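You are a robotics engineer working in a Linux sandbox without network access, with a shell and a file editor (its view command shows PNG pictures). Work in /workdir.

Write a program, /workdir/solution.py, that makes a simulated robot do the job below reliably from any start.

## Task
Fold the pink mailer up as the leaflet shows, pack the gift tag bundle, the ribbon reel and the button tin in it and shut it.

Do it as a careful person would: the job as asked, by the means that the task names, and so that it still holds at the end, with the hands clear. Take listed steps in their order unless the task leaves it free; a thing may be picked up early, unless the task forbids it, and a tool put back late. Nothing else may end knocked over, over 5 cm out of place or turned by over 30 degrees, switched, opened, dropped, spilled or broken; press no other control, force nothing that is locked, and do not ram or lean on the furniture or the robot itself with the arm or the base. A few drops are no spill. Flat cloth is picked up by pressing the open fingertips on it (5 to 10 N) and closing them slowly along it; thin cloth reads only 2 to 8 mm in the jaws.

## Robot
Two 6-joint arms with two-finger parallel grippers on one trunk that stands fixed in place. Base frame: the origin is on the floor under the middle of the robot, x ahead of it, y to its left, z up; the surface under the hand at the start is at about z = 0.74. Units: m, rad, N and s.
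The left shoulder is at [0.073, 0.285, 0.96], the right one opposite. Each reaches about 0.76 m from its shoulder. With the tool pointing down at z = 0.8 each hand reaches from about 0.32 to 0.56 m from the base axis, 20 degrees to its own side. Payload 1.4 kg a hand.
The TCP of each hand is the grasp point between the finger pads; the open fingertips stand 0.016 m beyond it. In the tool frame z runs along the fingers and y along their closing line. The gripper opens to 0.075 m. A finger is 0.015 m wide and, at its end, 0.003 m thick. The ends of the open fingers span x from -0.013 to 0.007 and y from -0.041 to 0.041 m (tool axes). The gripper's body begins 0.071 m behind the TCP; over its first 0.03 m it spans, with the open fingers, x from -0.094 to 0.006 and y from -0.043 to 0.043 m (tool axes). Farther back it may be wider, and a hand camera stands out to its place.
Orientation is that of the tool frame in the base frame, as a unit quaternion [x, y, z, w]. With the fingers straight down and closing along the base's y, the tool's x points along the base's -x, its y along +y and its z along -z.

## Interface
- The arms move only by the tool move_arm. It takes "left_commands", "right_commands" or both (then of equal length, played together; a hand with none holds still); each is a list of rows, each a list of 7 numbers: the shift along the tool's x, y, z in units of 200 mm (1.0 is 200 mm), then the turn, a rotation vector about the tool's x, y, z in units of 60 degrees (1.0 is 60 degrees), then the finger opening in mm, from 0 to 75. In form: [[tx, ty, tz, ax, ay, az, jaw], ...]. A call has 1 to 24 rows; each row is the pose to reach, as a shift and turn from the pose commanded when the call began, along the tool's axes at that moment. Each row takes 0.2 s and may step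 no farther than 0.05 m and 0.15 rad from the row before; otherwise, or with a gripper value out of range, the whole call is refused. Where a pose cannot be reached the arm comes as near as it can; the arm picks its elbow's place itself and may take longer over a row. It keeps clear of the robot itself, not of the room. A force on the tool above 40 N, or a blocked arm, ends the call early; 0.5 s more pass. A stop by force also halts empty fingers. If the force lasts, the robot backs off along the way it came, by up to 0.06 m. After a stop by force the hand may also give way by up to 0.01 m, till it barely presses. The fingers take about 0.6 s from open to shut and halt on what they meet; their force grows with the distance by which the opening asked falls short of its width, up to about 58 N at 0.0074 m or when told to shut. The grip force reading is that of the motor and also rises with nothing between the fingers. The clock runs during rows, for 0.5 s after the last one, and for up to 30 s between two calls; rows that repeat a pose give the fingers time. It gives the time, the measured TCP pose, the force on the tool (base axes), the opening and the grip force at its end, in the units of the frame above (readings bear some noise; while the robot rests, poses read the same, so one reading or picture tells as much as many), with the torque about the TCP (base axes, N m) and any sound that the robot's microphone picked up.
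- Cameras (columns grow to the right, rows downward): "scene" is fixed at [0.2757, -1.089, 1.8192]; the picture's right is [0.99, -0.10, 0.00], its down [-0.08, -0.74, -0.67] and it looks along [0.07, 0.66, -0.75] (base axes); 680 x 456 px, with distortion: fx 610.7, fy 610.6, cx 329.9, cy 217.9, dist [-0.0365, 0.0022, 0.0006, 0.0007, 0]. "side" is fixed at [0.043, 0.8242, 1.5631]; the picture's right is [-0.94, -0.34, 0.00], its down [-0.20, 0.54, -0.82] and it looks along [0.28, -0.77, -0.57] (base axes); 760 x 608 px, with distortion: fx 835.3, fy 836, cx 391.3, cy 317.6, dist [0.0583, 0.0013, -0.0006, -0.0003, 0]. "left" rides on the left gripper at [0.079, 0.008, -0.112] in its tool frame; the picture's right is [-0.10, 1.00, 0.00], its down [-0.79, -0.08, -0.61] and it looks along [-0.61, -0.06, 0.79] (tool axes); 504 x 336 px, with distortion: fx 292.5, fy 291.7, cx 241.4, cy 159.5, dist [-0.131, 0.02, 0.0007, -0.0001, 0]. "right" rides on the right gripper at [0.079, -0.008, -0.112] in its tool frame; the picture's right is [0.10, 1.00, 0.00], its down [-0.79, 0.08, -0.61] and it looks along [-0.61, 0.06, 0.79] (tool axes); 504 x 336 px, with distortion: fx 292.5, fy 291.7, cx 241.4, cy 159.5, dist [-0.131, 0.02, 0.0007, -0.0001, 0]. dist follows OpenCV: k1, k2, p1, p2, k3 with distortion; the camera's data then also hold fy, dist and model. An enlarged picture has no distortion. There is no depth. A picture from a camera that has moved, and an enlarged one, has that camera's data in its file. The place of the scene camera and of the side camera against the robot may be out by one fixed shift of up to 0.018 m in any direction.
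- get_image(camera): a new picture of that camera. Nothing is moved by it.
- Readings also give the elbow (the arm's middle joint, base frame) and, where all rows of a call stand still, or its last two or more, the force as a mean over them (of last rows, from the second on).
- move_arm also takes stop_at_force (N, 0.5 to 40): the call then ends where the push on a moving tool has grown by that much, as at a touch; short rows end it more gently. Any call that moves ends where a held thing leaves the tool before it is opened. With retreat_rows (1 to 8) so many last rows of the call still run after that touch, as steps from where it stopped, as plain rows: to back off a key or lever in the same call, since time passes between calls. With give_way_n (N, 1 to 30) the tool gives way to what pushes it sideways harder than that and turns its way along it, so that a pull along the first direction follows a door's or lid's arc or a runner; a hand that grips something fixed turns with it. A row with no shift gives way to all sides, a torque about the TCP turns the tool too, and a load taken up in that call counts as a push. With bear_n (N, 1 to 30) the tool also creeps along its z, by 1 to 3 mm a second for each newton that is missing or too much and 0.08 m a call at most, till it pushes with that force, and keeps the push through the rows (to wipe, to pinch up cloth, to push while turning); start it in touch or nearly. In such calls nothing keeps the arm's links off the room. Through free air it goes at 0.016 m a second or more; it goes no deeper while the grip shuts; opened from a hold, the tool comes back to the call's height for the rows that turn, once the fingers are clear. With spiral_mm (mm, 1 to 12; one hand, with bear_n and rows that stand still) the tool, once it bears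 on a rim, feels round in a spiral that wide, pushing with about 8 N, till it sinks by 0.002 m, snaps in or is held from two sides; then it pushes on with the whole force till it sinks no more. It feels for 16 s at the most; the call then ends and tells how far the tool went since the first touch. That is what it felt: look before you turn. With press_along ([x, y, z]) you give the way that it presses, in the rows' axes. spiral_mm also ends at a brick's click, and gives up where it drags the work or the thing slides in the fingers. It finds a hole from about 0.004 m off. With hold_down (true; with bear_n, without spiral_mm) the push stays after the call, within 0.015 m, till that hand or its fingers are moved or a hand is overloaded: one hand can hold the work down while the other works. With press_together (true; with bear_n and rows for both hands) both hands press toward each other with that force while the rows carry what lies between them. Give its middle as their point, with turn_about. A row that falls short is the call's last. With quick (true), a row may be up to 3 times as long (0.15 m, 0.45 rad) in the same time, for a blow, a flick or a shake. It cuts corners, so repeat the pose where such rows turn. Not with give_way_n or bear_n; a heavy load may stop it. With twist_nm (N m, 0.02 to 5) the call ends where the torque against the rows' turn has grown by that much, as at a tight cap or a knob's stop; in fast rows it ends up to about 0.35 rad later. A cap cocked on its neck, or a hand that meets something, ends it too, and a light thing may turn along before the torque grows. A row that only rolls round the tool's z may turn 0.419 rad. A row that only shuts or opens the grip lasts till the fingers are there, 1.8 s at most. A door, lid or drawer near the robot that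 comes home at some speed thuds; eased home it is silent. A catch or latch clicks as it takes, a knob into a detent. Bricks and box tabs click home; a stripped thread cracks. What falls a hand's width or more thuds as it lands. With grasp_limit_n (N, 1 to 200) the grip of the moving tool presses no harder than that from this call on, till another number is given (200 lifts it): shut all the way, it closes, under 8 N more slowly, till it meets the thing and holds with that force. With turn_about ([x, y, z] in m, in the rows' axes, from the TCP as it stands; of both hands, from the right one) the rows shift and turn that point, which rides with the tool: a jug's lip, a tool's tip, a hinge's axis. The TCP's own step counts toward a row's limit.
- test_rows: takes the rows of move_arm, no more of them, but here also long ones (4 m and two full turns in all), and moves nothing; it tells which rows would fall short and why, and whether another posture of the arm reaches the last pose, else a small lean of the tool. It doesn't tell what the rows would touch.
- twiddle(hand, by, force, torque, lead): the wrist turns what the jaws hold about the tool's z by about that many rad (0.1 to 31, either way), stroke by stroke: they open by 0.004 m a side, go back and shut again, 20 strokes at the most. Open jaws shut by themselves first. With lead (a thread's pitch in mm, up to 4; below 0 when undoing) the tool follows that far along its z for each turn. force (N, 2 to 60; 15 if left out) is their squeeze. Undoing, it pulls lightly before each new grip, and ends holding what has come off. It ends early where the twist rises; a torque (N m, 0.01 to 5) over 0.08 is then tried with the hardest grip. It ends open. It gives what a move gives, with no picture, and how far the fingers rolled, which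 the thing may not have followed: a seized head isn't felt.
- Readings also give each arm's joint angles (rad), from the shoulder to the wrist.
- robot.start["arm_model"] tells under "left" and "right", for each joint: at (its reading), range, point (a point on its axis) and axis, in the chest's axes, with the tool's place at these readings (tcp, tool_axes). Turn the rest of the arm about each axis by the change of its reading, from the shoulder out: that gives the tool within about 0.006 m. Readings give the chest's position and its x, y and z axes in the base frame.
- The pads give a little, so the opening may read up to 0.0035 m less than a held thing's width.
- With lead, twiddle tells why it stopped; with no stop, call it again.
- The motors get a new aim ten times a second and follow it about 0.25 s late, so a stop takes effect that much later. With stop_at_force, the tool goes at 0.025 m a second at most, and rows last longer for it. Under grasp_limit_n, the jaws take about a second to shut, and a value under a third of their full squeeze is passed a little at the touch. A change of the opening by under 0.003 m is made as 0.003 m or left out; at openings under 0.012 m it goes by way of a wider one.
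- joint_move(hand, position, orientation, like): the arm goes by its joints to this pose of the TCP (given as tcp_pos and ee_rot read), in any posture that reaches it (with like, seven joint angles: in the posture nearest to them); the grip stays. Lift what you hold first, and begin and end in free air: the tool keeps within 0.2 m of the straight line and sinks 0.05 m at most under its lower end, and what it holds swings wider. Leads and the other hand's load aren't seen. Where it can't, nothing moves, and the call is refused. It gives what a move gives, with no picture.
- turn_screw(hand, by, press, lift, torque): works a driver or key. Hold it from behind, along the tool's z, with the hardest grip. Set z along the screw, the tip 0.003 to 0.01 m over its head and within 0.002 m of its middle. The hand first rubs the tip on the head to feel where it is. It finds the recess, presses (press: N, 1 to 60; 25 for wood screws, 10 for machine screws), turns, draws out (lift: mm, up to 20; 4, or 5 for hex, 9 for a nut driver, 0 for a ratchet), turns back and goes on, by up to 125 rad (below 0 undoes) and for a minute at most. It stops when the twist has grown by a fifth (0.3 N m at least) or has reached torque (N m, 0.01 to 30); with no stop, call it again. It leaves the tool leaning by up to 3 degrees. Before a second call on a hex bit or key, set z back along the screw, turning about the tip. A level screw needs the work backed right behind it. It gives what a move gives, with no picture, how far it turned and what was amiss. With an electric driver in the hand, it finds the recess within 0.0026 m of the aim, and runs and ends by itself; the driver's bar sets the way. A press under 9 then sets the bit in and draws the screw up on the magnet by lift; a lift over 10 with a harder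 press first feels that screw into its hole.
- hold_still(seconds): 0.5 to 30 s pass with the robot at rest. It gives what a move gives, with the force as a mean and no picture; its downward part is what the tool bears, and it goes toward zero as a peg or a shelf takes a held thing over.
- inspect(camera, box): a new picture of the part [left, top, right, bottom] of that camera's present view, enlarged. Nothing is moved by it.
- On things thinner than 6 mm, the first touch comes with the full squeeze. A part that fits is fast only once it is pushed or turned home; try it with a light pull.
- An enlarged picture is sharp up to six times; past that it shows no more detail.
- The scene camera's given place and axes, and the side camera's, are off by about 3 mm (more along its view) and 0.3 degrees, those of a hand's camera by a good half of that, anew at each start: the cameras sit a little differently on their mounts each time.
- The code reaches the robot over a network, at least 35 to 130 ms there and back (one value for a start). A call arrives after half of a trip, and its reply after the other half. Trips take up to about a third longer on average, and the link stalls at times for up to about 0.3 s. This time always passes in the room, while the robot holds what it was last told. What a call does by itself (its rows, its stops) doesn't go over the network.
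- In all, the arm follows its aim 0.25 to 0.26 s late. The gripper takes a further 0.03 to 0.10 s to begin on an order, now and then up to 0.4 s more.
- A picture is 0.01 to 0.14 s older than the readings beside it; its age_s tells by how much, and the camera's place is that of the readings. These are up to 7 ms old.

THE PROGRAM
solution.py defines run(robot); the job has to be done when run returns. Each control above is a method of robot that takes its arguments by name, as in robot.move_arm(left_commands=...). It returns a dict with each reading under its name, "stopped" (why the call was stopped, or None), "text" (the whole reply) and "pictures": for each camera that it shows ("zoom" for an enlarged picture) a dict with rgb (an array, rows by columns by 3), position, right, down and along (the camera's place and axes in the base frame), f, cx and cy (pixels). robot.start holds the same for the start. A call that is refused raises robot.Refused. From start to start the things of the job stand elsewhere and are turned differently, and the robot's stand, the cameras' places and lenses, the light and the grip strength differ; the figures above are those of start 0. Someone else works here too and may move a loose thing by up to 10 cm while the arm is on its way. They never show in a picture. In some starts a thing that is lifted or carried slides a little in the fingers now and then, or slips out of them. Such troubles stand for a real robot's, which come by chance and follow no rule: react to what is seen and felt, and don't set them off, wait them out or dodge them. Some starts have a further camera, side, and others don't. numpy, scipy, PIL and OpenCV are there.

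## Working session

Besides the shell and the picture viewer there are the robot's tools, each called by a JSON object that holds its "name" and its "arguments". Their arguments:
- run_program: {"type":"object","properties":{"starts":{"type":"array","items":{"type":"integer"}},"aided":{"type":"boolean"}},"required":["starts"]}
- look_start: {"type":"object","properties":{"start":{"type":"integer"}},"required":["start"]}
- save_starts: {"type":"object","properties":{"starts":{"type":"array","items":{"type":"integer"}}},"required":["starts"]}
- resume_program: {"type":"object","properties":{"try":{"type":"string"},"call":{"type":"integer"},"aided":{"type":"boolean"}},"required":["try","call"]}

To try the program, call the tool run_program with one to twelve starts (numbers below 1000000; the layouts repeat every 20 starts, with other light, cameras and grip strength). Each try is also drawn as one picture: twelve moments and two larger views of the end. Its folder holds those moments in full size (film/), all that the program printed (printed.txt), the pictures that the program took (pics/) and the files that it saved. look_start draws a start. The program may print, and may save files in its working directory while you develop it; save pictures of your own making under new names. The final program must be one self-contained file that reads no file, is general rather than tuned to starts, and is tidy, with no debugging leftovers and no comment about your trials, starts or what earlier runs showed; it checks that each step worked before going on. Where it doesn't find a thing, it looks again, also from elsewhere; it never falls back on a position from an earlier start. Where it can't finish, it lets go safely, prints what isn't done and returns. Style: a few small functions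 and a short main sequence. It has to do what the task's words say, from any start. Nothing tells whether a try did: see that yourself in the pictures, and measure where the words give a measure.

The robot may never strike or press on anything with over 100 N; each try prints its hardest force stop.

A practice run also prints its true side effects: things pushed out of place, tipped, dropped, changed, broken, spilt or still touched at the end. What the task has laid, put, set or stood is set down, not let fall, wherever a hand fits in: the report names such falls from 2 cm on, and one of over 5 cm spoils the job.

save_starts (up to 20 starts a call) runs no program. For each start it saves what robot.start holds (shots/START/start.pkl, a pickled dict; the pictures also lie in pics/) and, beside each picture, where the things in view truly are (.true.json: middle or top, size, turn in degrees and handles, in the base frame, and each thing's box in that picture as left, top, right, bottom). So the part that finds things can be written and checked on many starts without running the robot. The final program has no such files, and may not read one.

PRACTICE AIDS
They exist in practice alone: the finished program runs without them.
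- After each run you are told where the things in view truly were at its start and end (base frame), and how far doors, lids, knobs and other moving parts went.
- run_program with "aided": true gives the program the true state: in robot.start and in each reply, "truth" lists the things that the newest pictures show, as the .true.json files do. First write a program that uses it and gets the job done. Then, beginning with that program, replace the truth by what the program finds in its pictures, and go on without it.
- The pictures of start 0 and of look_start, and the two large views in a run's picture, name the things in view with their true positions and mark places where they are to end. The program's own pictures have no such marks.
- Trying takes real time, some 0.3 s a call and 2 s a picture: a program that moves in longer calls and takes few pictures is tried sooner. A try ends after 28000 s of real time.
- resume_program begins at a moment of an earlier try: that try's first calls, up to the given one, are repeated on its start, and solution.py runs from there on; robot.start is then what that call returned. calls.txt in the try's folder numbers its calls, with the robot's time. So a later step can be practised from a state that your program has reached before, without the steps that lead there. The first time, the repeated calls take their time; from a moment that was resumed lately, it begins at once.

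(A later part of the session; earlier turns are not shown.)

```bash
cd /workdir/dev; sed -n 294,353p job.py
```

```text
        for s in np.linspace(0, 1, 8)[1:]:
            self.B = blend(start, pose([min(self.station - 0.03, self.foot - 0.195), 0.01, TABLE], rot(Z, -22)), s ** 2)
            path.append(self.on_front(arm, front=front + s * (90 - front), base=(1 - s) * base))
        self.rig.move({arm: path}, step=0.02)
        self.angles.update({'base': 0, 'front': 90, 'back': 32, 'front earL': -26, 'front earR': -26})
        self.bend(arm, lambda a: self.on_front(arm, front=a), 90, 156, (51, -40, 0))
        self.slide(arm, pose([min(self.station - 0.015, self.foot - 0.18), -0.02, TABLE], rot(Z, 17)))
        self.holder, self.held = arm, inv(self.B) @ arm.goal
        self.stand_by(self.left)
        self.look(back=10, front=4, **{'front earL': 5, 'front earR': 5})

    def fold_back(self):
        """Folds the back wall well past upright by its left ear."""
        def pose_at(back, ear=None):
            ear = np.interp(back, (35, 90, 130, 158), (22, 3, -12, -36)) if ear is None else ear
            return self.grip(arm, 'back earL', (80, 112), -126, 1, **{'back': back, 'back earL': ear})

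        def grip():
            T, mid = pose_at(self.angles['back']), pose_at(self.angles['back'], 5)
            return T, pose(mid[:3, 3], T[:3, :3]), unit(-mid[:3, 2] + 0.15 * Z), 28
        arm = self.left
        self.pinch(arm, grip, {'back': 15, 'back earL': 15})
        self.let_go()
        self.bend(arm, pose_at, self.angles['back'], 158, (-51, 90, 0))
        self.release(arm, -arm.goal[:3, 2])
        self.angles.update({'front': 90, 'back': 87, 'back earL': -10, 'back earR': -20})
        self.stand_by(arm)
        self.look(back=10, front=8, **{'back earL': 10, 'back earR': 10})

    def fold_walls(self):
        def past(hinge, angle):
            return lambda: self.angles[hinge] > angle
        self.until(past('front', 9), self.flip_front, 'the front wall does not come off the table', {'front': 20}, 6)
        self.until(past('back', 15), self.raise_base, 'the back crease does not give', {'back': 38, 'base': 38})
        self.until(past('front', 65), self.fold_front, 'the front wall does not stay up', {'front': 88, 'back': 30, 'base': 0})
        self.until(past('back', 65), self.fold_back, 'the back wall does not stay up', {'back': 87, 'back earL': -10})


class Tray(Walls):
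    """The ears and the double side walls."""

    # The inner fingertip's v and z, the tool's lean inward and ahead, the opening, and the push inward and down.
    LIFT = np.array([(186, 30, 45, 14, 0, 0.5, -1), (170, 56, 43, 16, 10, 0.8, -0.8)])
    OVER = np.array([(136, 83, 40, 20, 35, 1, -0.3), (110, 90, 37, 24, 48, 1.3, 0), (88, 90, 35, 28, 55, 2, 0.3), (73, 85, 34, 30, 55, 2.3, 1.8),
                     (61, 72, 33, 30, 55, 1, 2), (58, 49, 28, 30, 52, 0, 2.5), (55, 30, 12, 30, 46, 0, 2.5)])
    AGAIN = np.array([(150, 62, 40, 20, 35, 0, 0), (115, 74, 37, 24, 42, 0, 0), (85, 74, 35, 28, 44, 1, 0), (61, 72, 33, 30, 42, 2, 0.5),
                      (58, 49, 28, 30, 44, 1.5, 2.5), (55, 30, 12, 30, 43, 1, 2.5)])
    TUCK = np.array([(55, 13, -3, 30, 41, 0, 2), (64, 10, -3, 30, 32, 0, 0), (75, 10, 1, 30, 20, 0, -0.5), (84.7, 11, 4, 30, 10, 0, -0.5)])

    def fold_ear(self, arm, wall, top=162):
        def behind(angle, out=0, up=0):
            p, way = self.spot(arm, ear, (62 if wall == 'back' else -62, 123 + out, -4), **{ear: angle})
            return self.at(arm, p + up * Z, -62, np.interp(angle, (0, 90, 155), (np.interp(self.foot, (0.56, 0.62), (-2, -14)), 18, 35) if wall == 'back' else (30, 12, -10)), 31), way
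        rig, ear = self.rig, wall + ' ear' + arm.tag
        rest = self.angles[ear]
        self.follow()
        rig.move({arm: self.at(arm, (-25, 190, 95), -62, 12, 31)}, jaw={arm: 0}, free=True)
        rig.move({arm: [behind(rest - 18, *more)[0] for more in ((45, 45), (20, 15), (0, 0))]}, step=0.02)
        angles = (*np.arange(rest, top, 9), top)
        path, ways = zip(*[behind(a) for a in angles])
```

```bash
cd /workdir/dev; cat core.py box.py
```

```text
import re
from contextlib import suppress
import numpy as np
import cv2
from scipy.optimize import least_squares

X, Y, Z = np.eye(3)
SIDES = ('left', 'right')
DOWN = np.diag([-1., 1, -1])


def unit(v):
    v = np.asarray(v, float)
    return v / np.linalg.norm(v)


def expm(v):
    return cv2.Rodrigues(np.asarray(v, float))[0]


def logm(R):
    return cv2.Rodrigues(np.ascontiguousarray(R[:3, :3]))[0].ravel()


def rot(axis, deg):
    return expm(unit(axis) * np.radians(deg))


def pose(p=(0, 0, 0), R=np.eye(3)):
    T = np.eye(4)
    T[:3, :3], T[:3, 3] = R, p
    return T


def inv(T):
    return pose(-T[:3, :3].T @ T[:3, 3], T[:3, :3].T)


def app(T, p):
    return np.asarray(p, float) @ T[:3, :3].T + T[:3, 3]


def about(point, R):
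    return pose(point - R @ point, R)


def nudge(x, centre=np.zeros(3)):
    return pose(x[:3]) @ about(centre, expm(x[3:6]))


def blend(A, B, s):
    return pose(A[:3, 3] + s * (B[:3, 3] - A[:3, 3]), A[:3, :3] @ expm(s * logm(inv(A) @ B)))


def gap(A, B):
    return np.linalg.norm(B[:3, 3] - A[:3, 3]), np.linalg.norm(logm(inv(A) @ B))


def heading(T):
    return np.degrees(logm(T)[2])


def spread(poses, step, turn):
    """Places along a list of poses, counted in poses, that lie at most a step and a turn apart."""
    counts = [max(1, int(np.ceil(max(np.divide(gap(A, B), (step, turn))) - 1e-6))) for A, B in zip(poses, poses[1:])]
    return np.concatenate([i + np.arange(1, n + 1) / n for i, n in enumerate(counts)])


def between(poses, s):
    i = min(int(s), len(poses) - 2)
    return blend(poses[i], poses[i + 1], s - i)


def divide(A, targets, step, turn):
    return [between([A] + targets, s) for s in spread([A] + targets, step, turn)]


def quat_matrix(q):
    q = unit(q)
    return expm(unit(q[:3]) * 2 * np.arccos(np.clip(q[3], -1, 1)))


class Failed(Exception):
    pass


class Halted(Failed):
    pass


JOINTS = [0, 1, 3, 4, 5, 6]
STIFF = np.array([80., 80, 80, 10, 10, 10])
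FLEX = np.array([0, 0.04, 0.06, 0.12, 0.12, 0])
BORNE = np.triu(np.ones((4, 4)))[[0, 0, 1, 2, 3, 3]] * [14.4, 9.6, 4.6, 9.3]
TIP = pose([0, 0, 0.016])
MARGIN = np.array([0.08, 0.08, 0.08, 0.15, 0.1, 0.1])


class Arm:
    load = np.zeros(6)

    def __init__(self, start, side):
        m = start['arm_model'][side]
        chest = np.array(start['chest position'])
        self.side, self.tag, self.sign = side, side[0].upper(), 1 if side == 'left' else -1
        self.rest = np.radians([-10 * self.sign, 50, 90, 40, 90, 0])
        self.zero = np.array(m['at'])[JOINTS]
        self.range = np.array(m['range'])[JOINTS]
        self.points = np.array(m['point'])[JOINTS] + chest
        self.axes = np.array([unit(m['axis'][j]) for j in JOINTS])
        self.home = pose(np.array(m['tcp']) + chest, expm(logm(np.array(m['tool_axes']).T)))
        self.offset, self.seat = np.zeros(6), np.zeros(3)
        self.mount = np.eye(4)
        self.trim = np.zeros((2, 6))
        self.jaw = 1000 * start[side + '_finger_gap']
        self.update(start)
        self.cmd, self.qc = self.read.copy(), self.q.copy()
        self.goal = self.tip()

    def update(self, reply):
        s = self.side
        self.posture = dict(position=reply[s + '_tcp_pos'], orientation=reply[s + '_ee_rot'], like=reply[s + '_joint angles'])
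        self.read = pose(reply[s + '_tcp_pos'], quat_matrix(reply[s + '_ee_rot']))
        self.q = np.array(reply[s + '_joint angles'])[JOINTS]
        self.q = (self.q + self.ik(self.read, self.q, limits=False)[0]) / 2
        self.force = np.array(reply[s + '_contact_force'])
        self.width = 1000 * reply[s + '_finger_gap']

    def row(self, T, jaw):
        D = inv(self.cmd) @ T
        return [float(x) for x in (*D[:3, 3] / 0.2, *logm(D) / np.radians(60), np.clip(jaw, 0, 75))]

    def chain(self, q):
        T, P, A = np.eye(4), [], []
        for p, a, d in zip(self.points, self.axes, q - self.zero):
            P.append(app(T, p))
            A.append(T[:3, :3] @ a)
            T = T @ about(p, expm(a * d))
        return T @ self.home, np.array(P), np.array(A)

    def fk(self, q):
        return self.chain(q)[0]

    def ik(self, T, q, limits=True, tool=np.eye(4), offset=0):
        """Joint angles for a pose; at a joint's end the place is kept and the turn gives."""
        w = np.array([1, 1, 1, .03, .03, .03])
        lo, hi = self.range[:, 0] + MARGIN, self.range[:, 1] - MARGIN
        for _ in range(50):
            C, P, A = self.chain(q + offset)
            C = C @ tool
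            e = np.r_[T[:3, 3] - C[:3, 3], logm(T[:3, :3] @ C[:3, :3].T)] * w
            J = np.vstack([np.cross(A, C[:3, 3] - P).T, A.T]) * w[:, None]
            d = np.linalg.solve(J.T @ J + 5e-6 * np.eye(6), J.T @ e)
            if limits:
                J[:, ((q <= lo) & (d < 0)) | ((q >= hi) & (d > 0))] = 0
                d = np.linalg.solve(J.T @ J + 5e-6 * np.eye(6), J.T @ e)
            if np.abs(d).max() < 2e-4:
                break
            q = q + d * min(1, 0.3 / np.abs(d).max())
            if limits:
                q = np.clip(q, lo, hi)
        return q, (np.linalg.norm(e[:3]), np.linalg.norm(e[3:]) / w[3])

    def weight(self, q):
        """The moment of the arm's own weight on each joint."""
        T, P, A = self.chain(q)
        places = np.array([(P[1] + P[2]) / 2, (P[2] + P[3]) / 2, (P[3] + P[4]) / 2, app(T, [-.044, 0, -.11])])
        d = places - P[:, None]
        return ((A[:, 1:2] * d[..., 0] - A[:, :1] * d[..., 1]) * BORNE).sum(1)

    def bend(self, q):
        return self.offset + FLEX * self.weight(q) / STIFF

    def true(self, q):
        return pose(self.seat) @ self.fk(q + self.bend(q))

    def tip(self, q=None):
        return self.true(self.q if q is None else q) @ TIP

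    def solve(self, T, q=None):
        q = self.q if q is None else q
        for _ in range(2):
            q, error = self.ik(pose(-self.seat) @ T, q, tool=TIP, offset=self.bend(q))
        return q, error

    def lag(self, q):
        """How far each joint trails its command, going down and going up; friction grows with the weight borne."""
        width = np.array([0.38, 0.43, 0.4, 1.45, 1.2, 1.05]) + 0.125 * np.abs(self.weight(q)) * [0, 1, 1, 0, 0, 0]
        return np.radians(np.array([-width, width]) + [0, -0.12, -0.14, 0, 0, 0]) + self.trim

    def plan(self, path, push):
        """Joint commands that carry the fingertip along path despite the joints' friction."""
        out, q, at = [], self.q, self.q.copy()
        for T, F in zip(path, push):
            q, e = self.solve(T, q)
            if e[0] > 0.004 or e[1] > 0.6:
                raise Halted('the %s hand cannot reach %s' % (self.side, T[:3, 3].round(3)))
            s = np.clip((q - at) / np.radians(0.35), -1, 1)
            _, P, A = self.chain(q)
            load = (np.cross(A, T[:3, 3] - self.seat - P) @ F[:3] + A @ F[3:]) / STIFF * 1.12
            lag = self.lag(q)
            at = np.where(np.abs(s) == 1, q, at)
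            out.append(q + lag.mean(0) + s * (lag[1] - lag[0]) / 2 + load)
        self.want, self.way, self.load = q, s, F
        return out


class Rig:
    def __init__(self, robot):
        self.robot = robot
        self.arms = [Arm(robot.start, s) for s in SIDES]
        self.clicks = 0

    def note(self, reply):
        for a in self.arms:
            a.update(reply)
        self.clicks += 'click' in str(reply.get('heard'))

    def anchor(self, arm):
        """Makes the pose where a hand stands its commanded pose, which is unknown after a row fell short."""
        arm.cmd, arm.qc = arm.read.copy(), arm.q.copy()
        with suppress(self.robot.Refused):
            self.note(self.robot.joint_move(hand=arm.side, **arm.posture))

    def play(self, commands, jaws={}, carry=False, **options):
        """Sends joint commands {arm: [q, ...]} of equal length as rows. False: what was carried has slipped."""
        arms, commands = list(commands), {a: np.clip(q, *(a.range + [0.025, -0.025]).T) for a, q in commands.items()}
        todo = [{a: (a.fk(q[i]), jaws[a][i] if a in jaws else a.jaw) for a, q in commands.items()} for i in range(len(commands[arms[0]]))]
        while todo:
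            rows, last = [], {a: a.cmd for a in arms}
            for i, aim in enumerate(todo):
                k = max(int(max(np.divide(gap(last[a], aim[a][0]), (0.049, 0.147)))) + 1 for a in arms)
                if len(rows) + k > 24:
                    break
                rows += [(i, {a: (blend(last[a], aim[a][0], (j + 1) / k), aim[a][1]) for a in arms}) for j in range(k)]
                last = {a: aim[a][0] for a in arms}
            reply = self.robot.move_arm(**{a.side + '_commands': [a.row(*r[a]) for _, r in rows] for a in arms}, **options)
            self.note(reply)
            stop = reply['stopped'] or next((k for k in reply if 'out of reach' in k), None)
            done = min(int(re.search(r'row (\d+)', stop + ' row 99')[1]), len(rows)) if stop else len(rows)
            for a in arms:
                a.cmd, a.jaw = rows[done - 1][1][a]
                a.qc = commands[a][-1]
            todo = todo[rows[done - 1][0] + 1:]
            if stop:
                for a in self.arms:
                    if reply['stopped']:
                        a.cmd, a.qc = a.read.copy(), a.q.copy()
                    elif a in arms:
                        self.anchor(a)
                if carry or 'left the tool' not in stop:
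                    for a in arms:
                        a.goal, a.load = a.tip(), np.zeros(6)
                    if 'left the tool' in stop:
                        return False
                    raise Halted('a move was cut short')
                if not todo:
                    return self.play({a: q[-1:] for a, q in commands.items()}, **options)
        for a in arms:
            a.qc = commands[a][-1]
        return True

    def move(self, paths, step=0.035, turn=0.12, jaw={}, push={}, free=False, wait=0, **options):
        """Carries each arm's fingertip through its poses; jaw is an opening or one per pose, push a force on the work."""
        paths = {a: [a.goal] + (p if isinstance(p, list) else [p]) for a, p in paths.items()}
        places = {a: spread(p, step, turn) for a, p in paths.items()}
        n = max(map(len, places.values()))
        before, commands, jaws = {a: a.q for a in paths}, {}, {}
        for a, p in paths.items():
            s = np.interp(np.linspace(0, 1, n + 1)[1:], np.linspace(0, 1, len(places[a]) + 1), np.r_[0, places[a]])
            dense = [between(p, x) for x in s]
            loads = [a.load] + (push[a] if isinstance(push.get(a), list) else [push.get(a, np.zeros(6))] * (len(p) - 1))
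            loads = np.array([np.r_[F, np.zeros(6 - len(F))] for F in loads])
            commands[a] = a.plan(dense, np.array([np.interp(s, range(len(p)), F) for F in loads.T]).T)
            j = jaw.get(a, a.jaw)
            jaws[a] = list(np.interp(s, range(len(p)), [a.jaw, *j])) if np.ndim(j) else [j] * n
            commands[a] += commands[a][-1:] * wait
            jaws[a] += jaws[a][-1:] * wait
        for a, p in paths.items():
            a.goal = p[-1]
        ok = self.play(commands, jaws, **options)
        if ok and free:
            for a in paths:
                for j in np.flatnonzero((np.abs(a.way) == 1) & ((a.q - before[a]) * a.way > np.radians(0.3))):
                    k = int(a.way[j] > 0)
                    a.trim[k, j] += 0.15 * np.clip(a.qc[j] - a.q[j] - a.lag(a.q)[k, j], -0.01, 0.01)
        return ok

    def jaws(self, arm, opening, rows=2, **options):
        """Opens or shuts a hand where it stands."""
        self.play({arm: [arm.qc] * rows}, {arm: [opening] * rows}, **options)

    def settle(self, arms, tol=0.0015, tries=3):
        for _ in range(tries):
            off = [a for a in arms if gap(a.tip(), a.goal)[0] > tol]
            if not off:
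                return
            commands = {}
            for a in off:
                T, P, A = a.chain(a.q + a.offset)
                p = a.tip()[:3, 3]
                J = np.cross(A, p - a.seat - P).T
                held, lag = a.qc - a.q, a.lag(a.q)
                e = a.solve(a.goal)[0] - a.q
                w = np.where(np.abs(e) > np.radians(0.2), 1, 0.05) * np.array([1, .6, .6, 1.5, 2, 0])
                e = w * np.linalg.solve(J @ (J * w).T + 1e-4 * np.eye(3), a.goal[:3, 3] - p).dot(J)
                e *= min(1, 0.025 / np.abs(e).max())
                s = np.sign(e) * (np.abs(e) > np.radians(0.08))
                lead = np.where(s > 0, np.maximum(lag[1], held), np.minimum(lag[0], held))
                aim = np.where(s != 0, a.q + 0.75 * e + lead, a.q + 0.7 * held)
                commands[a] = [aim - 0.25 * s * np.abs(lead - held), aim]
            self.play(commands)


def project(cam, P):
    V = (np.asarray(P, float) - cam['position']) @ np.array([cam['right'], cam['down'], cam['along']]).T
    x, y = V[..., 0] / V[..., 2], V[..., 1] / V[..., 2]
    if 'dist' in cam:
        k1, k2, p1, p2, k3 = cam['dist']
        r = x * x + y * y
        g = 1 + k1 * r + k2 * r * r + k3 * r ** 3
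        x, y = x * g + 2 * p1 * x * y + p2 * (r + 2 * x * x), y * g + p1 * (r + 2 * y * y) + 2 * p2 * x * y
    return np.stack([cam['f'] * x + cam['cx'], cam.get('fy', cam['f']) * y + cam['cy']], -1)


def mirrored(half):
    return half + [(u, -v) for u, v in half[::-1]]


CARD = 0.003
PANELS = {
    'base': (None, (51.3, 0), (-1, 0), mirrored([(-51.3, 93.2), (51.3, 93.2)])),
    'front': ('base', (-51.3, 0), (-1, 0), mirrored([(-94.2, 0), (-95.6, 5.3), (-99.4, 9.1), (-104.7, 10.5), (-104.7, 91), (-51.3, 91)])[:-1]),
    'back': ('base', (51.3, 0), (1, 0), mirrored([(51.3, 91), (104.7, 91)])),
    'lid': ('back', (104.7, 0), (1, 0), mirrored([(104.7, 83), (205, 83)])),
    'flap': ('lid', (204, 0), (1, 0), mirrored([(204, 78), (230, 78), (241, 75), (249, 67), (252, 56)]))}
for tag, s in (('L', 1), ('R', -1)):
    ear = [(102.2, 90), (100.5, 112.7), (86, 138), (57.3, 138), (54.3, 134.3), (54.3, 90)]
    for name, parent, hinge, outline in (
            ('front ear', 'front', 90, [(-u, v) for u, v in ear]),
            ('back ear', 'back', 90, ear),
            ('outer', 'base', 93.2, [(-53.2, 93.2), (-53.2, 146.3), (53.2, 146.3), (53.2, 93.2)]),
            ('top', 'outer' + tag, 146.3, [(-49, 146.3), (-49, 153.3), (49, 153.3), (49, 146.3)]),
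            ('inner', 'top' + tag, 153.3, [(-49, 153.3), (-46, 204.7), (46, 204.7), (49, 153.3)]),
            ('wing', 'lid', 82, [(108.7, 82), (111, 94.3), (119, 105), (133.8, 116.5), (150, 125.8), (183.5, 125.8), (198, 82)])):
        PANELS[name + tag] = (parent, (0, s * hinge), (0, s), [(u, s * v) for u, v in outline])


def frames(angles):
    """Where each panel lies in the mailer's frame for these hinge angles (degrees); the base's own is its tilt off the table."""
    F = {}
    for name, (parent, hinge, out, _) in PANELS.items():
        F[name] = F.get(parent, np.eye(4)) @ about(np.r_[hinge, 1.5] / 1000, rot(np.cross([*out, 0], Z), angles.get(name, 0)))
    return F
```

```bash
cd /workdir/dev; cat main.py; cat dbg.py
```

```text
class Job(Lid):
    """Making room, packing, and the order of the steps."""

    # The tool's lean at the end of the arm's reach, and by how much the jaws may then have to turn a thing.
    STRETCHED = (45, 40)

    def find(self, *names):
        """Finds these things, if need be from several places, and notes any other loose one that shows."""
        self.step_aside(*self.rig.arms)
        missing = list(self.loose)
        for least, y in ((0.8, 0.45), (0.8, 0.18), (0.78, 0.3), (0.75, 0.55), (0.72, 0.3), (0.69, 0.3)):
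            cams = self.eyes.around()
            found = {name: find_thing(cams, name, (self.foot / 2 + 0.08, 0, TABLE), (self.foot / 2 - 0.08, 0.7), least) for name in missing}
            self.loose.update({name: T for name, T in found.items() if T is not None})
            missing = [name for name in names if name in missing and found[name] is None]
            if not missing:
                return
            self.rig.move({a: easy(a, np.array([0.33, y * a.sign, 0.97])) for a in self.rig.arms}, free=True)
        raise Failed('the %s is not in sight' % missing[0])

    def sight(self, arm, name, T, G, jaw):
        """Brings the hand to short of the pose G; gives the place of the thing at T as that hand sees it, or None if it has gone."""
        for _ in range(3):
            short = lifted(G @ pose([0, 0, -0.04]), 0.025)
            self.rig.move({arm: [lifted(short, 0.06), short]}, jaw={arm: jaw}, free=True)
            seen = find_thing([self.eyes.hand(arm)], name, T[:3, 3], (0.03, 0.03))
            if seen is None or gap(seen, T)[0] < 0.02:
                return seen
            G, T = pose((seen - T)[:3, 3]) @ G, seen
        return None

    def shove(self, arm, name, T, target):
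        """Slides a thing over the table under the shut fingertips."""
        def over(p, z):
            return easy(arm, np.r_[p[:2], TABLE + TALL + z], -85 * arm.sign)
        rig = self.rig
        T = self.sight(arm, name, T, over(T[:3, 3], 0.01), 60)
        if T is not None:
            way = unit(np.r_[target - T[:2, 3], 0])
            p = T[:3, 3] - 0.004 * way
            rig.move({arm: over(p, 0.02)}, jaw={arm: 0}, wait=2)
            rig.settle([arm], 0.003, 2)
            rig.move({arm: over(p, 0)}, step=0.008)
            rig.move({arm: over(p, 0)}, push={arm: -6 * Z})
            rig.move({arm: [over(s, 0) for s in np.linspace(p[:2], target, 6)[1:]]}, push={arm: 2 * way - 6 * Z}, step=0.02)
            rig.move({arm: [lifted(arm.tip(), z) for z in (0, 0.015, 0.1)]}, step=0.02)

    def fetch(self, arm, name, target):
        """Brings a far thing nearer between the fingers."""
        if self.pick(arm, name, *self.STRETCHED):
            G = pose([*target, TABLE + 0.004], rot(-Y, self.STRETCHED[0]) @ DOWN)
            if self.rig.move({arm: [lifted(arm.goal, 0.015), lifted(G, 0.015)]}, step=0.02, carry=True):
                self.rig.move({arm: G}, step=0.006)
            self.rig.jaws(arm, 70, grasp_limit_n=200)
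            self.rig.move({arm: [lifted(arm.goal, z) for z in (0.03, 0.1)]})

    def put_aside(self, name, y=0.33):
        """Brings a thing to a free spot within easy reach, so far to its own side."""
        T = self.loose[name]
        arm = self.left if T[1, 3] > 0 else self.right
        others = [P[:2, 3] for n, P in self.loose.items() if n != name]
        far = np.linalg.norm((T[:3, 3] - arm.points[0])[:2]) > 0.56 and self.grasp(arm, name, T, *self.STRETCHED) is not None

        def room(spot):
            way = np.linspace(T[:2, 3], spot, 8)[2:]
            return min([0.085] + [np.linalg.norm(way - p, axis=1).min() for p in others]) - 0.05 * np.linalg.norm(spot - T[:2, 3])
        first, last = (0.42, 0.48) if far else (0.37, 0.48) if name == TAGS else (0.3, 0.52)
        target = max((np.array([x, y * arm.sign]) for x in np.linspace(max(self.foot - 0.355, first), last, 9)), key=room)
        if far:
            self.fetch(arm, name, target)
        else:
            self.shove(arm, name, T, target)

    def make_room(self):
        """Slides the things that lie where the folding goes on to the sides."""
        def clear():
            self.find(*THINGS)
            inside[:] = [name for name, T in self.loose.items()
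                         if abs(T[1, 3]) < np.interp(T[0, 3] - self.station, (-0.16, -0.12, 0.16, 0.2), (0.26, 0.3, 0.3, 0.25))]
            return not inside
        inside = []
        self.until(clear, lambda: self.put_aside(max(inside, key=lambda name: abs(self.loose[name][1, 3]))), 'there is no room to fold', tries=7)

    def lay_out(self):
        """Finds the blank, learns how arms and cameras truly stand, and lays the blank before the robot."""
        self.step_aside(*self.rig.arms)
        self.B = self.eyes.survey(find_mailer(self.eyes.around(), {}), [((-40, 110, 130), -20, 10, 0), ((0, 110, 80), -70, 20, 0), ((-30, 110, 90), 0, 0, 40)])
        self.step_aside(*self.rig.arms, jaw=0)
        self.eyes.align(self.B)
        self.foot = find_leaflet(self.eyes.around())
        self.station = np.interp(self.foot, (0.55, 0.62, 0.72, 0.8), (0.4, 0.42, 0.42, 0.46))
        self.askew = np.interp(self.foot, (0.56, 0.6), (56, 48)) * (self.foot < 0.635)
        self.loose = dict.fromkeys(THINGS)
        self.make_room()
        self.lay(-3)
        self.B = self.eyes.survey(self.B, [((-30, 110, 80), 0, 0, 40), ((-40, 120, 70), 35, 0, 0), ((40, 110, 50), 0, 35, 0),
                                           ((-60, 100, 70), -90, 5, 15), ((-20, 150, 100), 0, 10, 0), ((0, 100, 40), -40, 40, 0)])
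        self.stand_by(*self.rig.arms)
        self.eyes.align(self.B)

    def grasp(self, arm, name, T, lean, slack=0):
        """The best tool pose to take a thing by, or None if there is none."""
        options = []
        turns = [(heading(T) + end + d, abs(d)) for end in (0, 180) for d in np.arange(-slack, slack + 1, 10)]
        for yaw, skew in turns if name == TAGS else [(-arm.sign * yaw, 0) for yaw in range(-45, 136, 15)]:
            G = pose(T[:3, 3], rot(Z, yaw)) @ pose([0, 0, 0.004], rot(-Y, lean) @ DOWN)
            q, (off, askew) = arm.solve(lifted(G, 0.04), arm.rest)
            ease = np.r_[q - arm.range[:, 0], arm.range[:, 1] - q, q[2] - 0.45, 0.5].min()
            fingers = app(G, [[0, y, 0] for y in (-0.04, 0.04)])
            room = min([np.linalg.norm(fingers - P[:3, 3], axis=1).min() for n, P in self.loose.items() if n != name] + [0.05])
            body = app(G, [[0.09, 0, -0.14], [-0.098, 0, -0.073], [-0.044, 0, -0.19], [0, 0.05, -0.03], [0, -0.05, -0.03]])
            clear = self.angles['front'] < 45 or (np.abs(app(inv(self.B), body)[:, :2]) > [0.09, 0.15]).any(1).all()
            if off < 0.001 and askew < 0.03 and ease > 0.17 and room > 0.036 and clear and body[:, 0].min() > 0.19:
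                options.append((ease + 20 * room - 0.001 * abs(heading(G @ pose(R=DOWN))) - 0.008 * skew, G))
        return max(options, key=lambda o: o[0])[1] if options else None

    def pick(self, arm, name, *how):
        """Takes a thing off the table. True if the hand holds it."""
        rig, T, width = self.rig, self.loose[name], THINGS[name][0]
        T = self.sight(arm, name, T, self.grasp(arm, name, T, *how), 72)
        G = None if T is None else self.grasp(arm, name, T, *how)
        if G is not None:
            rig.move({arm: lifted(G, 0.03)})
            rig.settle([arm], 0.002, 2)
            rig.move({arm: G}, step=0.008)
            rig.jaws(arm, width + 12)
            rig.jaws(arm, 0, 4, grasp_limit_n=18)
            if abs(arm.width - width + 1.5) < 4:
                return True
            rig.jaws(arm, 72, grasp_limit_n=200)
        rig.move({arm: [lifted(arm.goal, z) for z in (0.02, 0.08)]})
        return False

    def put_in(self, arm, name, side, yaw, lean):
        """Carries a thing round the open lid and sets it down in the tray's middle, or a finger's width from the side wall that it has touched."""
        def place(u, v, z, mirror=side * arm.sign):
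            return self.at(arm, (u, v * mirror, z), yaw, lean * (yaw == 0), lean * (yaw != 0))

        def carry(path, step):
            if rig.move({arm: path}, step=step, carry=True) and arm.width > width - 8:
                rig.settle([arm], 0.002, 2)
                return True
        rig, width, v = self.rig, THINGS[name][0], 40
        way = [place(-30, 215, 80, 1), place(-22, 120, 82, 1)]
        if (carry([lifted(arm.goal, 0.015), lifted(arm.goal, 0.04), *way, place(-10, v, 80)], 0.025)
                and carry([place(-7, v, 45), place(-5, 45, 29), place(-4, 68, 27)], 0.006)):
            v = 1000 * abs(app(inv(self.B), arm.tip()[:3, 3])[1]) - (16 if side == arm.sign else 21)
            carry([place(-3, v + 6, 14), place(-2, v, 9), place(-2, v, 6.5)], 0.005)
        rig.jaws(arm, width + 6, grasp_limit_n=200)
        if app(inv(self.B), arm.goal[:3, 3])[2] < 0.06:
            rig.move({arm: [lifted(arm.goal, 0.018), place(-7, v, 45), place(-12, v, 80), *way[::-1]]}, step=0.015)
        self.B = self.B @ pose(0.008 * side * Y)

    def in_tray(self):
        """Looks into the tray from above. True if more lies in it than before."""
        arm, before = self.left if heading(self.B) > 0 else self.right, self.filled
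        over = [self.at(arm, (-26, v, 115), 90, 12, 6) for v in (190, 60)]
        self.rig.move({arm: over}, jaw={arm: 75}, free=True)
        self.filled = covered(self.eyes.hand(arm), self.B)
        self.rig.move({arm: over[0]}, free=True)
        return self.filled > before + 700

    def stow(self, name, side):
        """Packs a thing, or first brings it to where it can be taken. The mailer is turned so that the wrist stays clear of the open lid."""
        yaw, lean = (0, 33) if name == TAGS else (90, 23)
        self.find(name)
        T = self.loose[name]
        arm = self.left if T[1, 3] > 0 else self.right
        sign = -arm.sign if name == TAGS else arm.sign
        if heading(self.B) * sign < 28:
            self.hold(self.left if sign > 0 else self.right, turn=40 * sign)
            self.let_go()
            self.look()
        if self.grasp(arm, name, T, lean) is None:
            self.put_aside(name, 0.26 if abs(T[1, 3]) > 0.3 else 0.33)
        elif self.pick(arm, name, lean):
            self.taken = True
            self.put_in(arm, name, side, yaw, lean)
            self.stand_by(*self.rig.arms, off=240)
            self.look()

    def pack(self):
        self.hold(self.right, turn=-40)
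        self.let_go()
        self.look()
        self.filled = 0
        for name, side in zip(THINGS, (0, 1, -1)):
            self.taken = False
            self.until(lambda: self.taken and self.in_tray(), lambda: self.stow(name, side), 'the %s does not get into the mailer' % name, tries=7)
            del self.loose[name]
        self.stand_by(*self.rig.arms)

    def steps(self):
        return [('lay the blank out', self.lay_out), ('fold the front and back walls', self.fold_walls), ('fold the ears', self.fold_ears),
                ('fold the side walls', self.fold_sides), ('pack the things', self.pack), ('fold the wings', self.fold_wings), ('shut the lid', self.shut)]

    def withdraw(self):
        """Opens both hands and lifts them clear."""
        for arm in self.rig.arms:
            try:
                self.back_off(arm)
            except (Failed, self.rig.robot.Refused):
                pass


def run(robot):
    job = Job(robot)
    steps = job.steps()
    try:
        while steps:
            steps[0][1]()
            del steps[0]
    except (Failed, robot.Refused) as trouble:
        job.withdraw()
        print('Stopped: %s. Not done: %s.' % (trouble, ', '.join(name for name, _ in steps)))


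# ---------------- dev harness ----------------
import pickle, os, sys, glob, json, time, traceback
np.set_printoptions(suppress=True, linewidth=170, precision=2)
TRUTH={};CLOCK=[0,0]
def log(*a):
    with open('log.txt','a') as f: print('%4d'%CLOCK[1],*a,file=f)
def bp(B): return '(%.1f %.1f %.1f)'%(B[0,3]*1e3,B[1,3]*1e3,heading(B))
def truth_box():
    m=TRUTH.get('pink mailer')
    return pose([*m['centre'][:2],0.74],rot(Z,m['yaw']+90))@pose([-.0513*(1-np.cos(np.radians(m['tilt']))),0,0]) if m else None
def short(n): return ''.join(w[0].upper() if w in('left','right') else w[:2] for w in n.split()[2:] if w not in('wall',))
KEY={'fr':'front','ba':'back','li':'lid','tufl':'flap'}
for t in'LR': KEY.update({t+'frea':'front ear'+t,t+'baea':'back ear'+t,t+'ou':'outer'+t,t+'to':'top'+t,t+'in':'inner'+t,t+'liwi':'wing'+t})
def true_angles():
    o={KEY.get(short(n),n):t['now'] for n,t in TRUTH.items() if 'now' in t and 'mailer' in n}
    if 'pink mailer' in TRUTH: o['base']=TRUTH['pink mailer']['tilt']
    return o
def abbr(h): return h.replace('front ear','fe').replace('back ear','be').replace('outer','o').replace('inner','i').replace('wing','w').replace('top','t')
def caller(n=2):
    names=[f.name for f in traceback.extract_stack()[:-n] if f.name not in('<lambda>','until','g','w','move','play','_traced','run','<module>','stroke','<listcomp>','<dictcomp>')]
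    return '/'.join(names[-2:])
class Count:
    def __init__(s,robot): s.r=robot;s.start=robot.start;s.Refused=robot.Refused
    def __getattr__(s,k):
        f=getattr(s.r,k)
        def g(**kw):
            try: r=f(**kw)
            except s.Refused as e: log('REFUSED',k,e);raise
            CLOCK[1]+=1;CLOCK[0]=r.get('clock',CLOCK[0])
            if k in('get_image','inspect'): TRUTH.update({t['name']:t for t in r.get('truth',[])})
            else:
                s.last=r
                if r.get('stopped'): log('STOP',caller(),r['stopped'][:200 if 'limit' in r['stopped'] else 60])
                for key,v in r.items():
                    if not re.match('stops so|left_|right_|clock|chest|text|truth|stopped|pictures|(left|right) joints',key): log('HEARD',caller(),key,str(v)[:80])
            return r
        return g
OWN=('Arm','Rig','Eyes','Job')
class _P(pickle.Pickler):
    def persistent_id(s,o):
        if isinstance(o,Count): return 'robot'
        if isinstance(o,type) and o.__name__ in OWN: return o.__name__
    def reducer_override(s,o):
        if type(o).__name__ in OWN: return object.__new__,(type(o),),o.__dict__
        return NotImplemented
def state(r): return [r.get('clock',0)/1000]+[x for s in SIDES for x in (*r[s+'_joint angles'],*r[s+'_tcp_pos'])]
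STEP=[0]
def keep(job,label=''):
    c=job.rig.robot
    if not hasattr(c.__dict__.get('last'),'get'): return
    name='ck%d_%d'%(STEP[0],CLOCK[1])
    with open(name+'.pkl','wb') as f: _P(f).dump((job,STEP[0],CLOCK[1]))
    json.dump(state({**c.last,'clock':CLOCK[0]}),open(name+'.json','w'));log('CK',name,label,'t=%.0f'%CLOCK[0])
def take(c):
    me=np.array(state(c.start))
    d,f=min((np.abs(np.array(json.load(open(f)))-me).sum(),f) for f in sorted(glob.glob('/workdir/runs/*/ck*.json'))[::-1])
    class U(pickle.Unpickler):
        def persistent_load(s,k): return c if k=='robot' else globals()[k]
    job,STEP[0],CLOCK[1]=U(open(f[:-4]+'pkl','rb')).load();log('RESUMED',f,'%.4f'%d);job.rig.clicks=0
    return job
def hook(cls,name,after):
    f=getattr(cls,name)
    def w(*a,**k):
        r=f(*a,**k);after(r,*a,**k);return r
    setattr(cls,name,w)
def slim(c): return {**{k:v for k,v in c.items() if k not in('red','hint','rgb')},'jpg':cv2.imencode('.jpg',c['rgb'],[cv2.IMWRITE_JPEG_QUALITY,97,cv2.IMWRITE_JPEG_SAMPLING_FACTOR,0x111111])[1]}
CAMS=[]
def _close(f):
    def w(self,*a):
        TRUTH.clear();CAMS[:]=f(self,*a);return list(CAMS)
    return w
Eyes.close=_close(Eyes.close)
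def measured(r,self,B0,angles,before,loose):
    B,ang=r;Bt,at=truth_box(),true_angles();s='look %s %s'%(caller(),bp(B))
    d=inv(B0)@B
    if gap(B0,B)[0]>.004 or abs(heading(d))>1.5: s+=' moved'+bp(d)
    if Bt is not None:
        if not hasattr(self,'gauge'): self.gauge=B@inv(Bt)
        s+=' err'+bp(inv(self.gauge@Bt)@B)
    for h in ang:
        if loose.get(h,0)>2.5 or abs(ang[h]-at.get(h,ang[h]))>6: s+=' %s=%.0f/%s'%(abbr(h),ang[h],'%.0f'%at[h] if h in at else '?')
    log(s)
    with open('look%04d.pkl'%CLOCK[1],'wb') as f: pickle.dump(dict(cams=[slim(c) for c in CAMS],prior=(B0,dict(angles),dict(before),loose),fit=r,Bt=Bt,at=at,gauge=getattr(self,'gauge',None),who=caller(),things={n:TRUTH.get(n) for n in THINGS}),f)
hook(Eyes,'measure',measured)
def aligned(r,self,B):
    Bt=truth_box()
    if Bt is not None: self.gauge=B@inv(Bt)
    log('align',bp(B),'true',Bt is not None and bp(Bt),{k:(app(T,self.fixed[k]['position'])-self.fixed[k]['position']).__mul__(1000).round().tolist() for k,T in self.shift.items()})
hook(Eyes,'align',aligned)
MIS=[]
hook(Eyes,'calibrate',lambda r,self:MIS.__setitem__(slice(None),r))
hook(Eyes,'survey',lambda r,self,*a:log('survey',len(self.places),np.round(MIS,1),[(np.degrees(a.offset).round(1).tolist(),(a.seat*1000).round().tolist()) for a in self.rig.arms]))
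_find=find_thing
SCORE=[];_match=match_thing
def match_thing(*a):
    r=_match(*a);SCORE.append(r[0]);return r
def find_thing(cams,name,*a,**k):
    SCORE.clear()
    T=_find(cams,name,*a,**k);t=TRUTH.get(name)
    if len(cams)==1: pickle.dump(dict(cams=[slim(c) for c in cams],name=name,a=a,k=k,t=t),open('thing%04d.pkl'%CLOCK[1],'wb'))
    log('thing',caller(1).split('/')[0],name.split()[1],'%.2f'%max(SCORE[1::2]),T is not None and bp(T),t and '(%.1f %.1f %.0f) z%.0f'%(t['centre'][0]*1e3,t['centre'][1]*1e3,t.get('yaw',0),t['centre'][2]*1e3-740))
    return T
def where(job,a,label=''):
    B=job.B;f=lambda v:'(%.0f %.0f %.0f)'%tuple(v);log(label,a.tag,f(app(inv(B),a.tip()[:3,3])*1000),'e'+f(B[:3,:3].T@(a.tip()-a.goal)[:3,3]*1000),'F'+f(B[:3,:3].T@a.force),'w%.1f'%a.width)
hook(Bench,'pinch',lambda r,self,arm,*a:where(self,arm,'pinched '+caller()))
def _pre(cls,name):
    f=getattr(cls,name)
    def w(self,*a,**k):
        keep(self,name);return f(self,*a,**k)
    setattr(cls,name,w)
for cls,name in((Walls,'fold_back'),(Tray,'fold_side'),(Lid,'fold_wing'),(Lid,'lower_lid')): _pre(cls,name)
UNTIL=[99];TRACE=set();JOB=[]
def _traced(r,self,commands,*a,**k):
    names={f.name:f.lineno for f in traceback.extract_stack()}
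    for n in TRACE&set(names):
        for arm in commands:
            if arm is not JOB[0].holder and not {'stand_by','step_aside','lay'}&set(names): where(JOB[0],arm,'~%s:%d'%(n,names[n]))
    for n in set(SNAP)&set(names) if not {'stand_by','settle'}&set(names) else []: snap(JOB[0],n,[h+a.tag*(h in('wing','outer','top','inner')) for a in list(commands)[:1] for h in SNAP[n]])
SNAP={}
hook(Rig,'play',_traced)
def run(robot):
    c=Count(robot);t0=time.time()
    job=take(c) if robot.start.get('clock',0)>1 else Job(c)
    steps=job.steps();end='done';JOB.append(job)
    try:
        while STEP[0]<min(len(steps),UNTIL[0]):
            keep(job,steps[STEP[0]][0]);steps[STEP[0]][1]();STEP[0]+=1
        keep(job,'end')
    except (Failed,robot.Refused) as e:
        end='FAILED %s @ %s'%(e,'/'.join(f.name for f in traceback.extract_tb(e.__traceback__)[1:] if f.name not in('<lambda>','until','w')))
    except Exception: end='CRASH '+traceback.format_exc()[-500:]
    TRUTH.clear()
    for k in job.eyes.fixed: c.get_image(camera=k)
    log(end,'t=%.0f real=%.0f'%(CLOCK[0],time.time()-t0),' '.join('%s=%.0f'%(abbr(h),v) for h,v in true_angles().items()))
    print(end[:200])
def snap(job,label,hinges=(),cam=None):
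    TRUTH.clear()
    if isinstance(cam,Arm): job.eyes.hand(cam)
    else: job.eyes.zooms(job.B,job.angles)
    at,Bt=true_angles(),truth_box()
    log('snap',label,' '.join('%s=%.0f'%(abbr(h),at.get(h,np.nan)) for h in hinges),Bt is not None and bp(inv(job.B)@job.eyes.gauge@Bt))
_cov=covered
def covered(cam,B):
    r=_cov(cam,B);log('covered',r,*['%s(%.0f %.0f %.0f)'%(n.split()[1],*app(inv(truth_box()),TRUTH[n]['centre'])*1000) for n in THINGS if n in TRUTH and truth_box() is not None]);pickle.dump(dict(cam=slim(cam),B=B),open('cover%04d.pkl'%CLOCK[1],'wb'));return r
```

```bash
cd /workdir/runs; ls | tail -20; for s in 124 131 120; do echo == $s; grep -n "CK.*fold_side" 084_start$s/log.txt; awk '/CK.*fold_side/{c++} c==1' 084_start$s/log.txt | head -40 | cut -c1-170; done
```

```text
079_start114
079_start117
079_start118
079_start119
080_start105
081_start105
082_start105
083_start105
084_start120
084_start121
084_start123
084_start124
084_start126
084_start128
084_start130
084_start131
084_start133
084_start135
084_start136
084_start138
== 124
48: 248 CK ck3_248 fold_side t=371
84: 299 CK ck3_299 fold_side t=435
115: 342 CK ck3_342 fold_side t=493
 248 CK ck3_248 fold_side t=371
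 249 ~fold_side:1210 R (84 -99 75) e(-2 1 -3) F(11 -3 -3) w0.0
 250 ~fold_side:1210 R (53 -103 86) e(7 -3 0) F(9 -2 -2) w0.0
 251 ~fold_side:1210 R (44 -187 83) e(2 -2 -2) F(8 -3 -3) w0.0
 256 look right_back/look (418.7 1.6 -0.5) err(-0.3 -0.8 -0.6) back=89/90
 257 ~fold_side:1212 R (-31 -234 22) e(-3 -2 -3) F(0 -1 1) w0.0
 259 snap get_under back=88 oL=3 base=6 (-1.0 1.8 0.6)
 260 ~fold_side:1212 R (-26 -194 7) e(2 -4 -1) F(6 -3 -5) w0.0
 262 snap get_under back=88 oR=1 base=6 (0.0 2.8 0.6)
 263 ~fold_side:1212 R (-18 -192 13) e(-3 -5 -1) F(-5 -1 1) w0.0
 265 snap get_under back=88 oL=1 base=0 (-1.8 10.8 2.6)
 267 ~fold_side:1213 R (-13 -72 25) e(-4 5 -1) F(-5 -4 3) w46.2
 269 snap roll back=88 oR=89 tR=71 iR=68 (-2.7 6.8 1.6)
 270 ~fold_side:1219 R (-9 -88 9) e(-2 2 -2) F(3 5 0) w10.1
 272 snap roll back=87 oR=90 tR=68 iR=111 (-0.7 2.8 1.6)
 273 ~fold_side:1219 R (-10 -91 8) e(-3 -1 -2) F(-2 1 -0) w9.0
 274 ~fold_side:1219 R (-12 -90 8) e(-5 -0 -1) F(-5 -6 4) w9.2
 275 ~fold_side:1219 R (-12 -93 5) e(-5 -3 -4) F(-4 -2 14) w9.2
 276 ~fold_side:1219 R (-10 -90 7) e(-3 -1 -2) F(-3 -2 -2) w9.2
 277 ~fold_side:1219 R (-8 -90 8) e(-1 -1 -1) F(-4 -2 -2) w24.4
 278 ~fold_side:1219 R (-7 -89 8) e(0 0 -2) F(5 4 1) w10.3
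 280 snap roll back=86 oR=90 tR=63 iR=117 (-0.7 1.8 0.6)
 281 ~fold_side:1219 R (-7 -90 8) e(-0 -0 -3) F(4 6 -0) w9.0
 282 ~fold_side:1219 R (-10 -90 8) e(-3 -1 -1) F(-6 -5 1) w9.2
 283 ~fold_side:1219 R (-11 -91 6) e(-4 -1 -3) F(-1 -1 10) w9.2
 284 ~fold_side:1219 R (-9 -90 8) e(-2 -0 -1) F(-2 -2 -1) w9.2
 285 ~fold_side:1219 R (-6 -88 9) e(1 2 0) F(-2 -0 0) w24.2
 286 ~fold_side:1219 R (-5 -90 9) e(1 -1 -2) F(4 3 -0) w10.3
 288 snap roll back=86 oR=90 tR=62 iR=117 (-1.7 -0.2 0.6)
 289 ~fold_side:1219 R (-6 -90 8) e(1 -1 -2) F(6 5 0) w9.0
 290 ~fold_side:1219 R (-7 -91 8) e(-0 -1 -1) F(-4 -4 2) w9.2
 291 ~fold_side:1219 R (-9 -92 6) e(-2 -2 -3) F(1 1 10) w9.2
 292 ~fold_side:1219 R (-7 -90 8) e(-0 -0 -1) F(-1 -1 0) w9.2
 293 ~fold_side:1219 R (-7 -90 8) e(-0 -0 -1) F(1 -0 -0) w24.2
 294 ~fold_side:1220 R (-4 -87 95) e(3 2 1) F(-0 -0 -4) w24.2
 299 look fold_side/look (415.9 0.4 -0.4) err(-0.2 1.0 -0.5) back=84/84 oR=52/? tR=49/38 iR=59/70
== 131
43: 213 CK ck3_213 fold_side t=342
79: 264 CK ck3_264 fold_side t=406
110: 307 CK ck3_307 fold_side t=465
 213 CK ck3_213 fold_side t=342
 214 ~fold_side:1210 R (83 -100 78) e(-1 0 -1) F(11 -2 -4) w0.0
 215 ~fold_side:1210 R (51 -102 87) e(4 -2 1) F(10 -1 -4) w0.0
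 216 ~fold_side:1210 R (43 -184 85) e(0 1 -0) F(9 -3 -2) w0.0
 221 look right_back/look (420.2 -1.6 -0.5) err(1.3 0.1 -0.2) back=90/90
 222 ~fold_side:1212 R (-29 -233 22) e(-1 -1 -3) F(-1 -2 3) w0.0
 224 snap get_under back=90 oL=3 base=4 (-3.4 -0.2 0.2)
 225 ~fold_side:1212 R (-24 -193 5) e(4 -3 -3) F(5 -4 -4) w0.0
 227 snap get_under back=90 oR=-0 base=4 (-0.4 4.9 0.2)
 228 ~fold_side:1212 R (-19 -190 13) e(-4 -3 -1) F(-5 -1 1) w0.0
 230 snap get_under back=89 oL=1 base=0 (-1.3 9.9 2.2)
 232 ~fold_side:1213 R (-12 -70 26) e(-3 7 0) F(-4 -3 3) w46.0
 234 snap roll back=89 oR=86 tR=76 iR=66 (-1.3 7.9 2.2)
 235 ~fold_side:1219 R (-12 -86 9) e(-6 3 -1) F(5 5 -0) w10.7
 237 snap roll back=nan oR=90 tR=58 iR=121 (-0.3 3.9 1.2)
 238 ~fold_side:1219 R (-11 -89 9) e(-4 0 -2) F(-2 2 -1) w9.0
 239 ~fold_side:1219 R (-13 -88 9) e(-6 1 -0) F(-5 -5 2) w9.2
 240 ~fold_side:1219 R (-13 -90 6) e(-6 -0 -3) F(-7 -3 16) w9.2
 241 ~fold_side:1219 R (-11 -89 9) e(-4 1 -0) F(1 2 1) w9.2
 242 ~fold_side:1219 R (-6 -87 11) e(1 2 2) F(-0 0 2) w24.3
 243 ~fold_side:1219 R (-8 -88 9) e(-2 1 -2) F(5 8 -4) w9.5
 245 snap roll back=87 oR=90 tR=62 iR=118 (0.7 1.9 1.2)
 246 ~fold_side:1219 R (-9 -89 9) e(-2 0 -2) F(0 3 -1) w9.0
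 247 ~fold_side:1219 R (-12 -89 8) e(-5 1 -1) F(-6 -5 2) w9.2
 248 ~fold_side:1219 R (-12 -91 6) e(-5 -1 -3) F(-5 -3 13) w9.0
 249 ~fold_side:1219 R (-10 -90 8) e(-3 -0 -1) F(-1 -0 0) w9.0
 250 ~fold_side:1219 R (-4 -87 11) e(3 3 2) F(-1 0 2) w24.3
 251 ~fold_side:1219 R (-8 -89 10) e(-1 1 -1) F(4 6 -3) w9.5
 253 snap roll back=87 oR=90 tR=60 iR=116 (-0.3 1.9 0.2)
 254 ~fold_side:1219 R (-8 -91 10) e(-1 -1 -1) F(-3 0 -0) w9.0
 255 ~fold_side:1219 R (-10 -90 9) e(-3 -0 -0) F(-4 -5 2) w9.0
 256 ~fold_side:1219 R (-11 -92 6) e(-4 -2 -3) F(-4 -1 14) w9.0
 257 ~fold_side:1219 R (-9 -90 9) e(-2 -0 -0) F(-0 -1 1) w9.0
 258 ~fold_side:1219 R (-7 -89 9) e(0 1 0) F(-2 -2 2) w24.3
 259 ~fold_side:1220 R (-8 -89 98) e(-1 1 4) F(-0 -0 -4) w24.0
 264 look fold_side/look (420.4 -1.8 -0.1) err(0.5 -0.1 0.2) back=85/85 oR=51/? tR=45/38 iR=60/67
== 120
49: 249 CK ck3_249 fold_side t=346
85: 312 CK ck3_312 fold_side t=414
 249 CK ck3_249 fold_side t=346
 250 ~fold_side:1210 R (83 -98 76) e(-2 2 -2) F(11 -0 -3) w0.0
 251 ~fold_side:1210 R (52 -100 87) e(5 -0 2) F(9 -3 -2) w0.0
 252 ~fold_side:1210 R (45 -186 85) e(2 -1 0) F(8 -3 -3) w0.0
 257 look right_back/look (418.9 0.5 -0.7) err(-0.4 -0.7 0.2) back=89/90 feR=101/95
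 258 ~fold_side:1212 R (-30 -232 24) e(-2 -0 -1) F(-0 -1 3) w0.0
 260 snap get_under back=89 oL=3 base=5 (-1.8 1.7 -0.2)
 261 ~fold_side:1212 R (-28 -192 7) e(0 -2 -1) F(5 -4 -4) w0.0
 263 snap get_under back=89 oR=0 base=5 (-0.8 3.7 -0.2)
 264 ~fold_side:1212 R (-19 -189 13) e(-4 -2 -1) F(-7 -1 2) w0.0
 266 snap get_under back=89 oL=1 base=0 (-1.7 11.7 2.8)
 268 ~fold_side:1213 R (-11 -70 29) e(-2 8 3) F(-5 -3 4) w46.1
 270 snap roll back=88 oR=90 tR=99 iR=28 (0.3 7.7 1.8)
 271 STOP lock_tab/roll stopped in row 6 (right hand): the held thing left the tool;
 272 ~fold_side:1219 R (-6 -85 15) e(1 4 5) F(3 5 -1) w10.7
 274 snap roll back=88 oR=90 tR=71 iR=108 (2.3 5.7 1.8)
 274 ~fold_side:1219 R (-6 -85 15) e(1 4 5) F(3 5 -1) w10.7
 276 snap roll back=88 oR=90 tR=71 iR=108 (2.3 5.7 1.8)
 277 ~fold_side:1219 R (-6 -88 15) e(1 2 4) F(-4 1 4) w9.3
 278 ~fold_side:1219 R (-6 -86 14) e(1 3 5) F(-5 -5 4) w9.3
 279 HEARD fold_side/lock_tab heard click
 279 ~fold_side:1219 R (-8 -88 6) e(-1 1 -3) F(1 1 13) w9.3
 280 ~fold_side:1219 R (-6 -89 8) e(1 1 -1) F(-2 -2 -4) w9.3
 281 ~fold_side:1219 R (-8 -90 8) e(-1 0 -1) F(-2 -1 -2) w24.4
 282 ~fold_side:1220 R (-5 -88 97) e(2 2 3) F(0 -1 -4) w24.4
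 283 ~fold_side:1224 R (-3 -87 70) e(-3 -1 -2) F(1 1 2) w0.0
 284 ~fold_side:1224 R (3 -84 73) e(3 2 1) F(-5 -2 -0) w0.0
 285 ~fold_side:1224 R (2 -84 73) e(2 2 1) F(-1 -1 0) w0.0
 286 ~fold_side:1224 R (0 -85 72) e(0 0 -0) F(-3 0 0) w0.0
 287 ~fold_side:1224 R (1 -84 61) e(1 2 2) F(-0 0 3) w0.0
 288 ~fold_side:1224 R (-1 -86 57) e(-1 -1 -0) F(-4 -1 15) w0.0
 289 ~fold_side:1224 R (7 -83 115) e(7 3 5) F(0 0 -4) w0.0
 294 look fold_side/look (421.7 1.3 -0.4) err(0.4 -1.8 -0.5) back=88/89 oR=90/? tR=87/? iR=89/91
 301 look hold/look (421.6 3.1 -0.4) err(0.3 -0.1 -0.5) front=93/? back=89/?
 304 pinched fold/hold R (-48 -40 28) e(2 2 2) F(-4 -3 2) w2.3
 312 look hold/look (421.8 2.6 0.2) err(-0.6 -0.6 0.0) back=89/89
```

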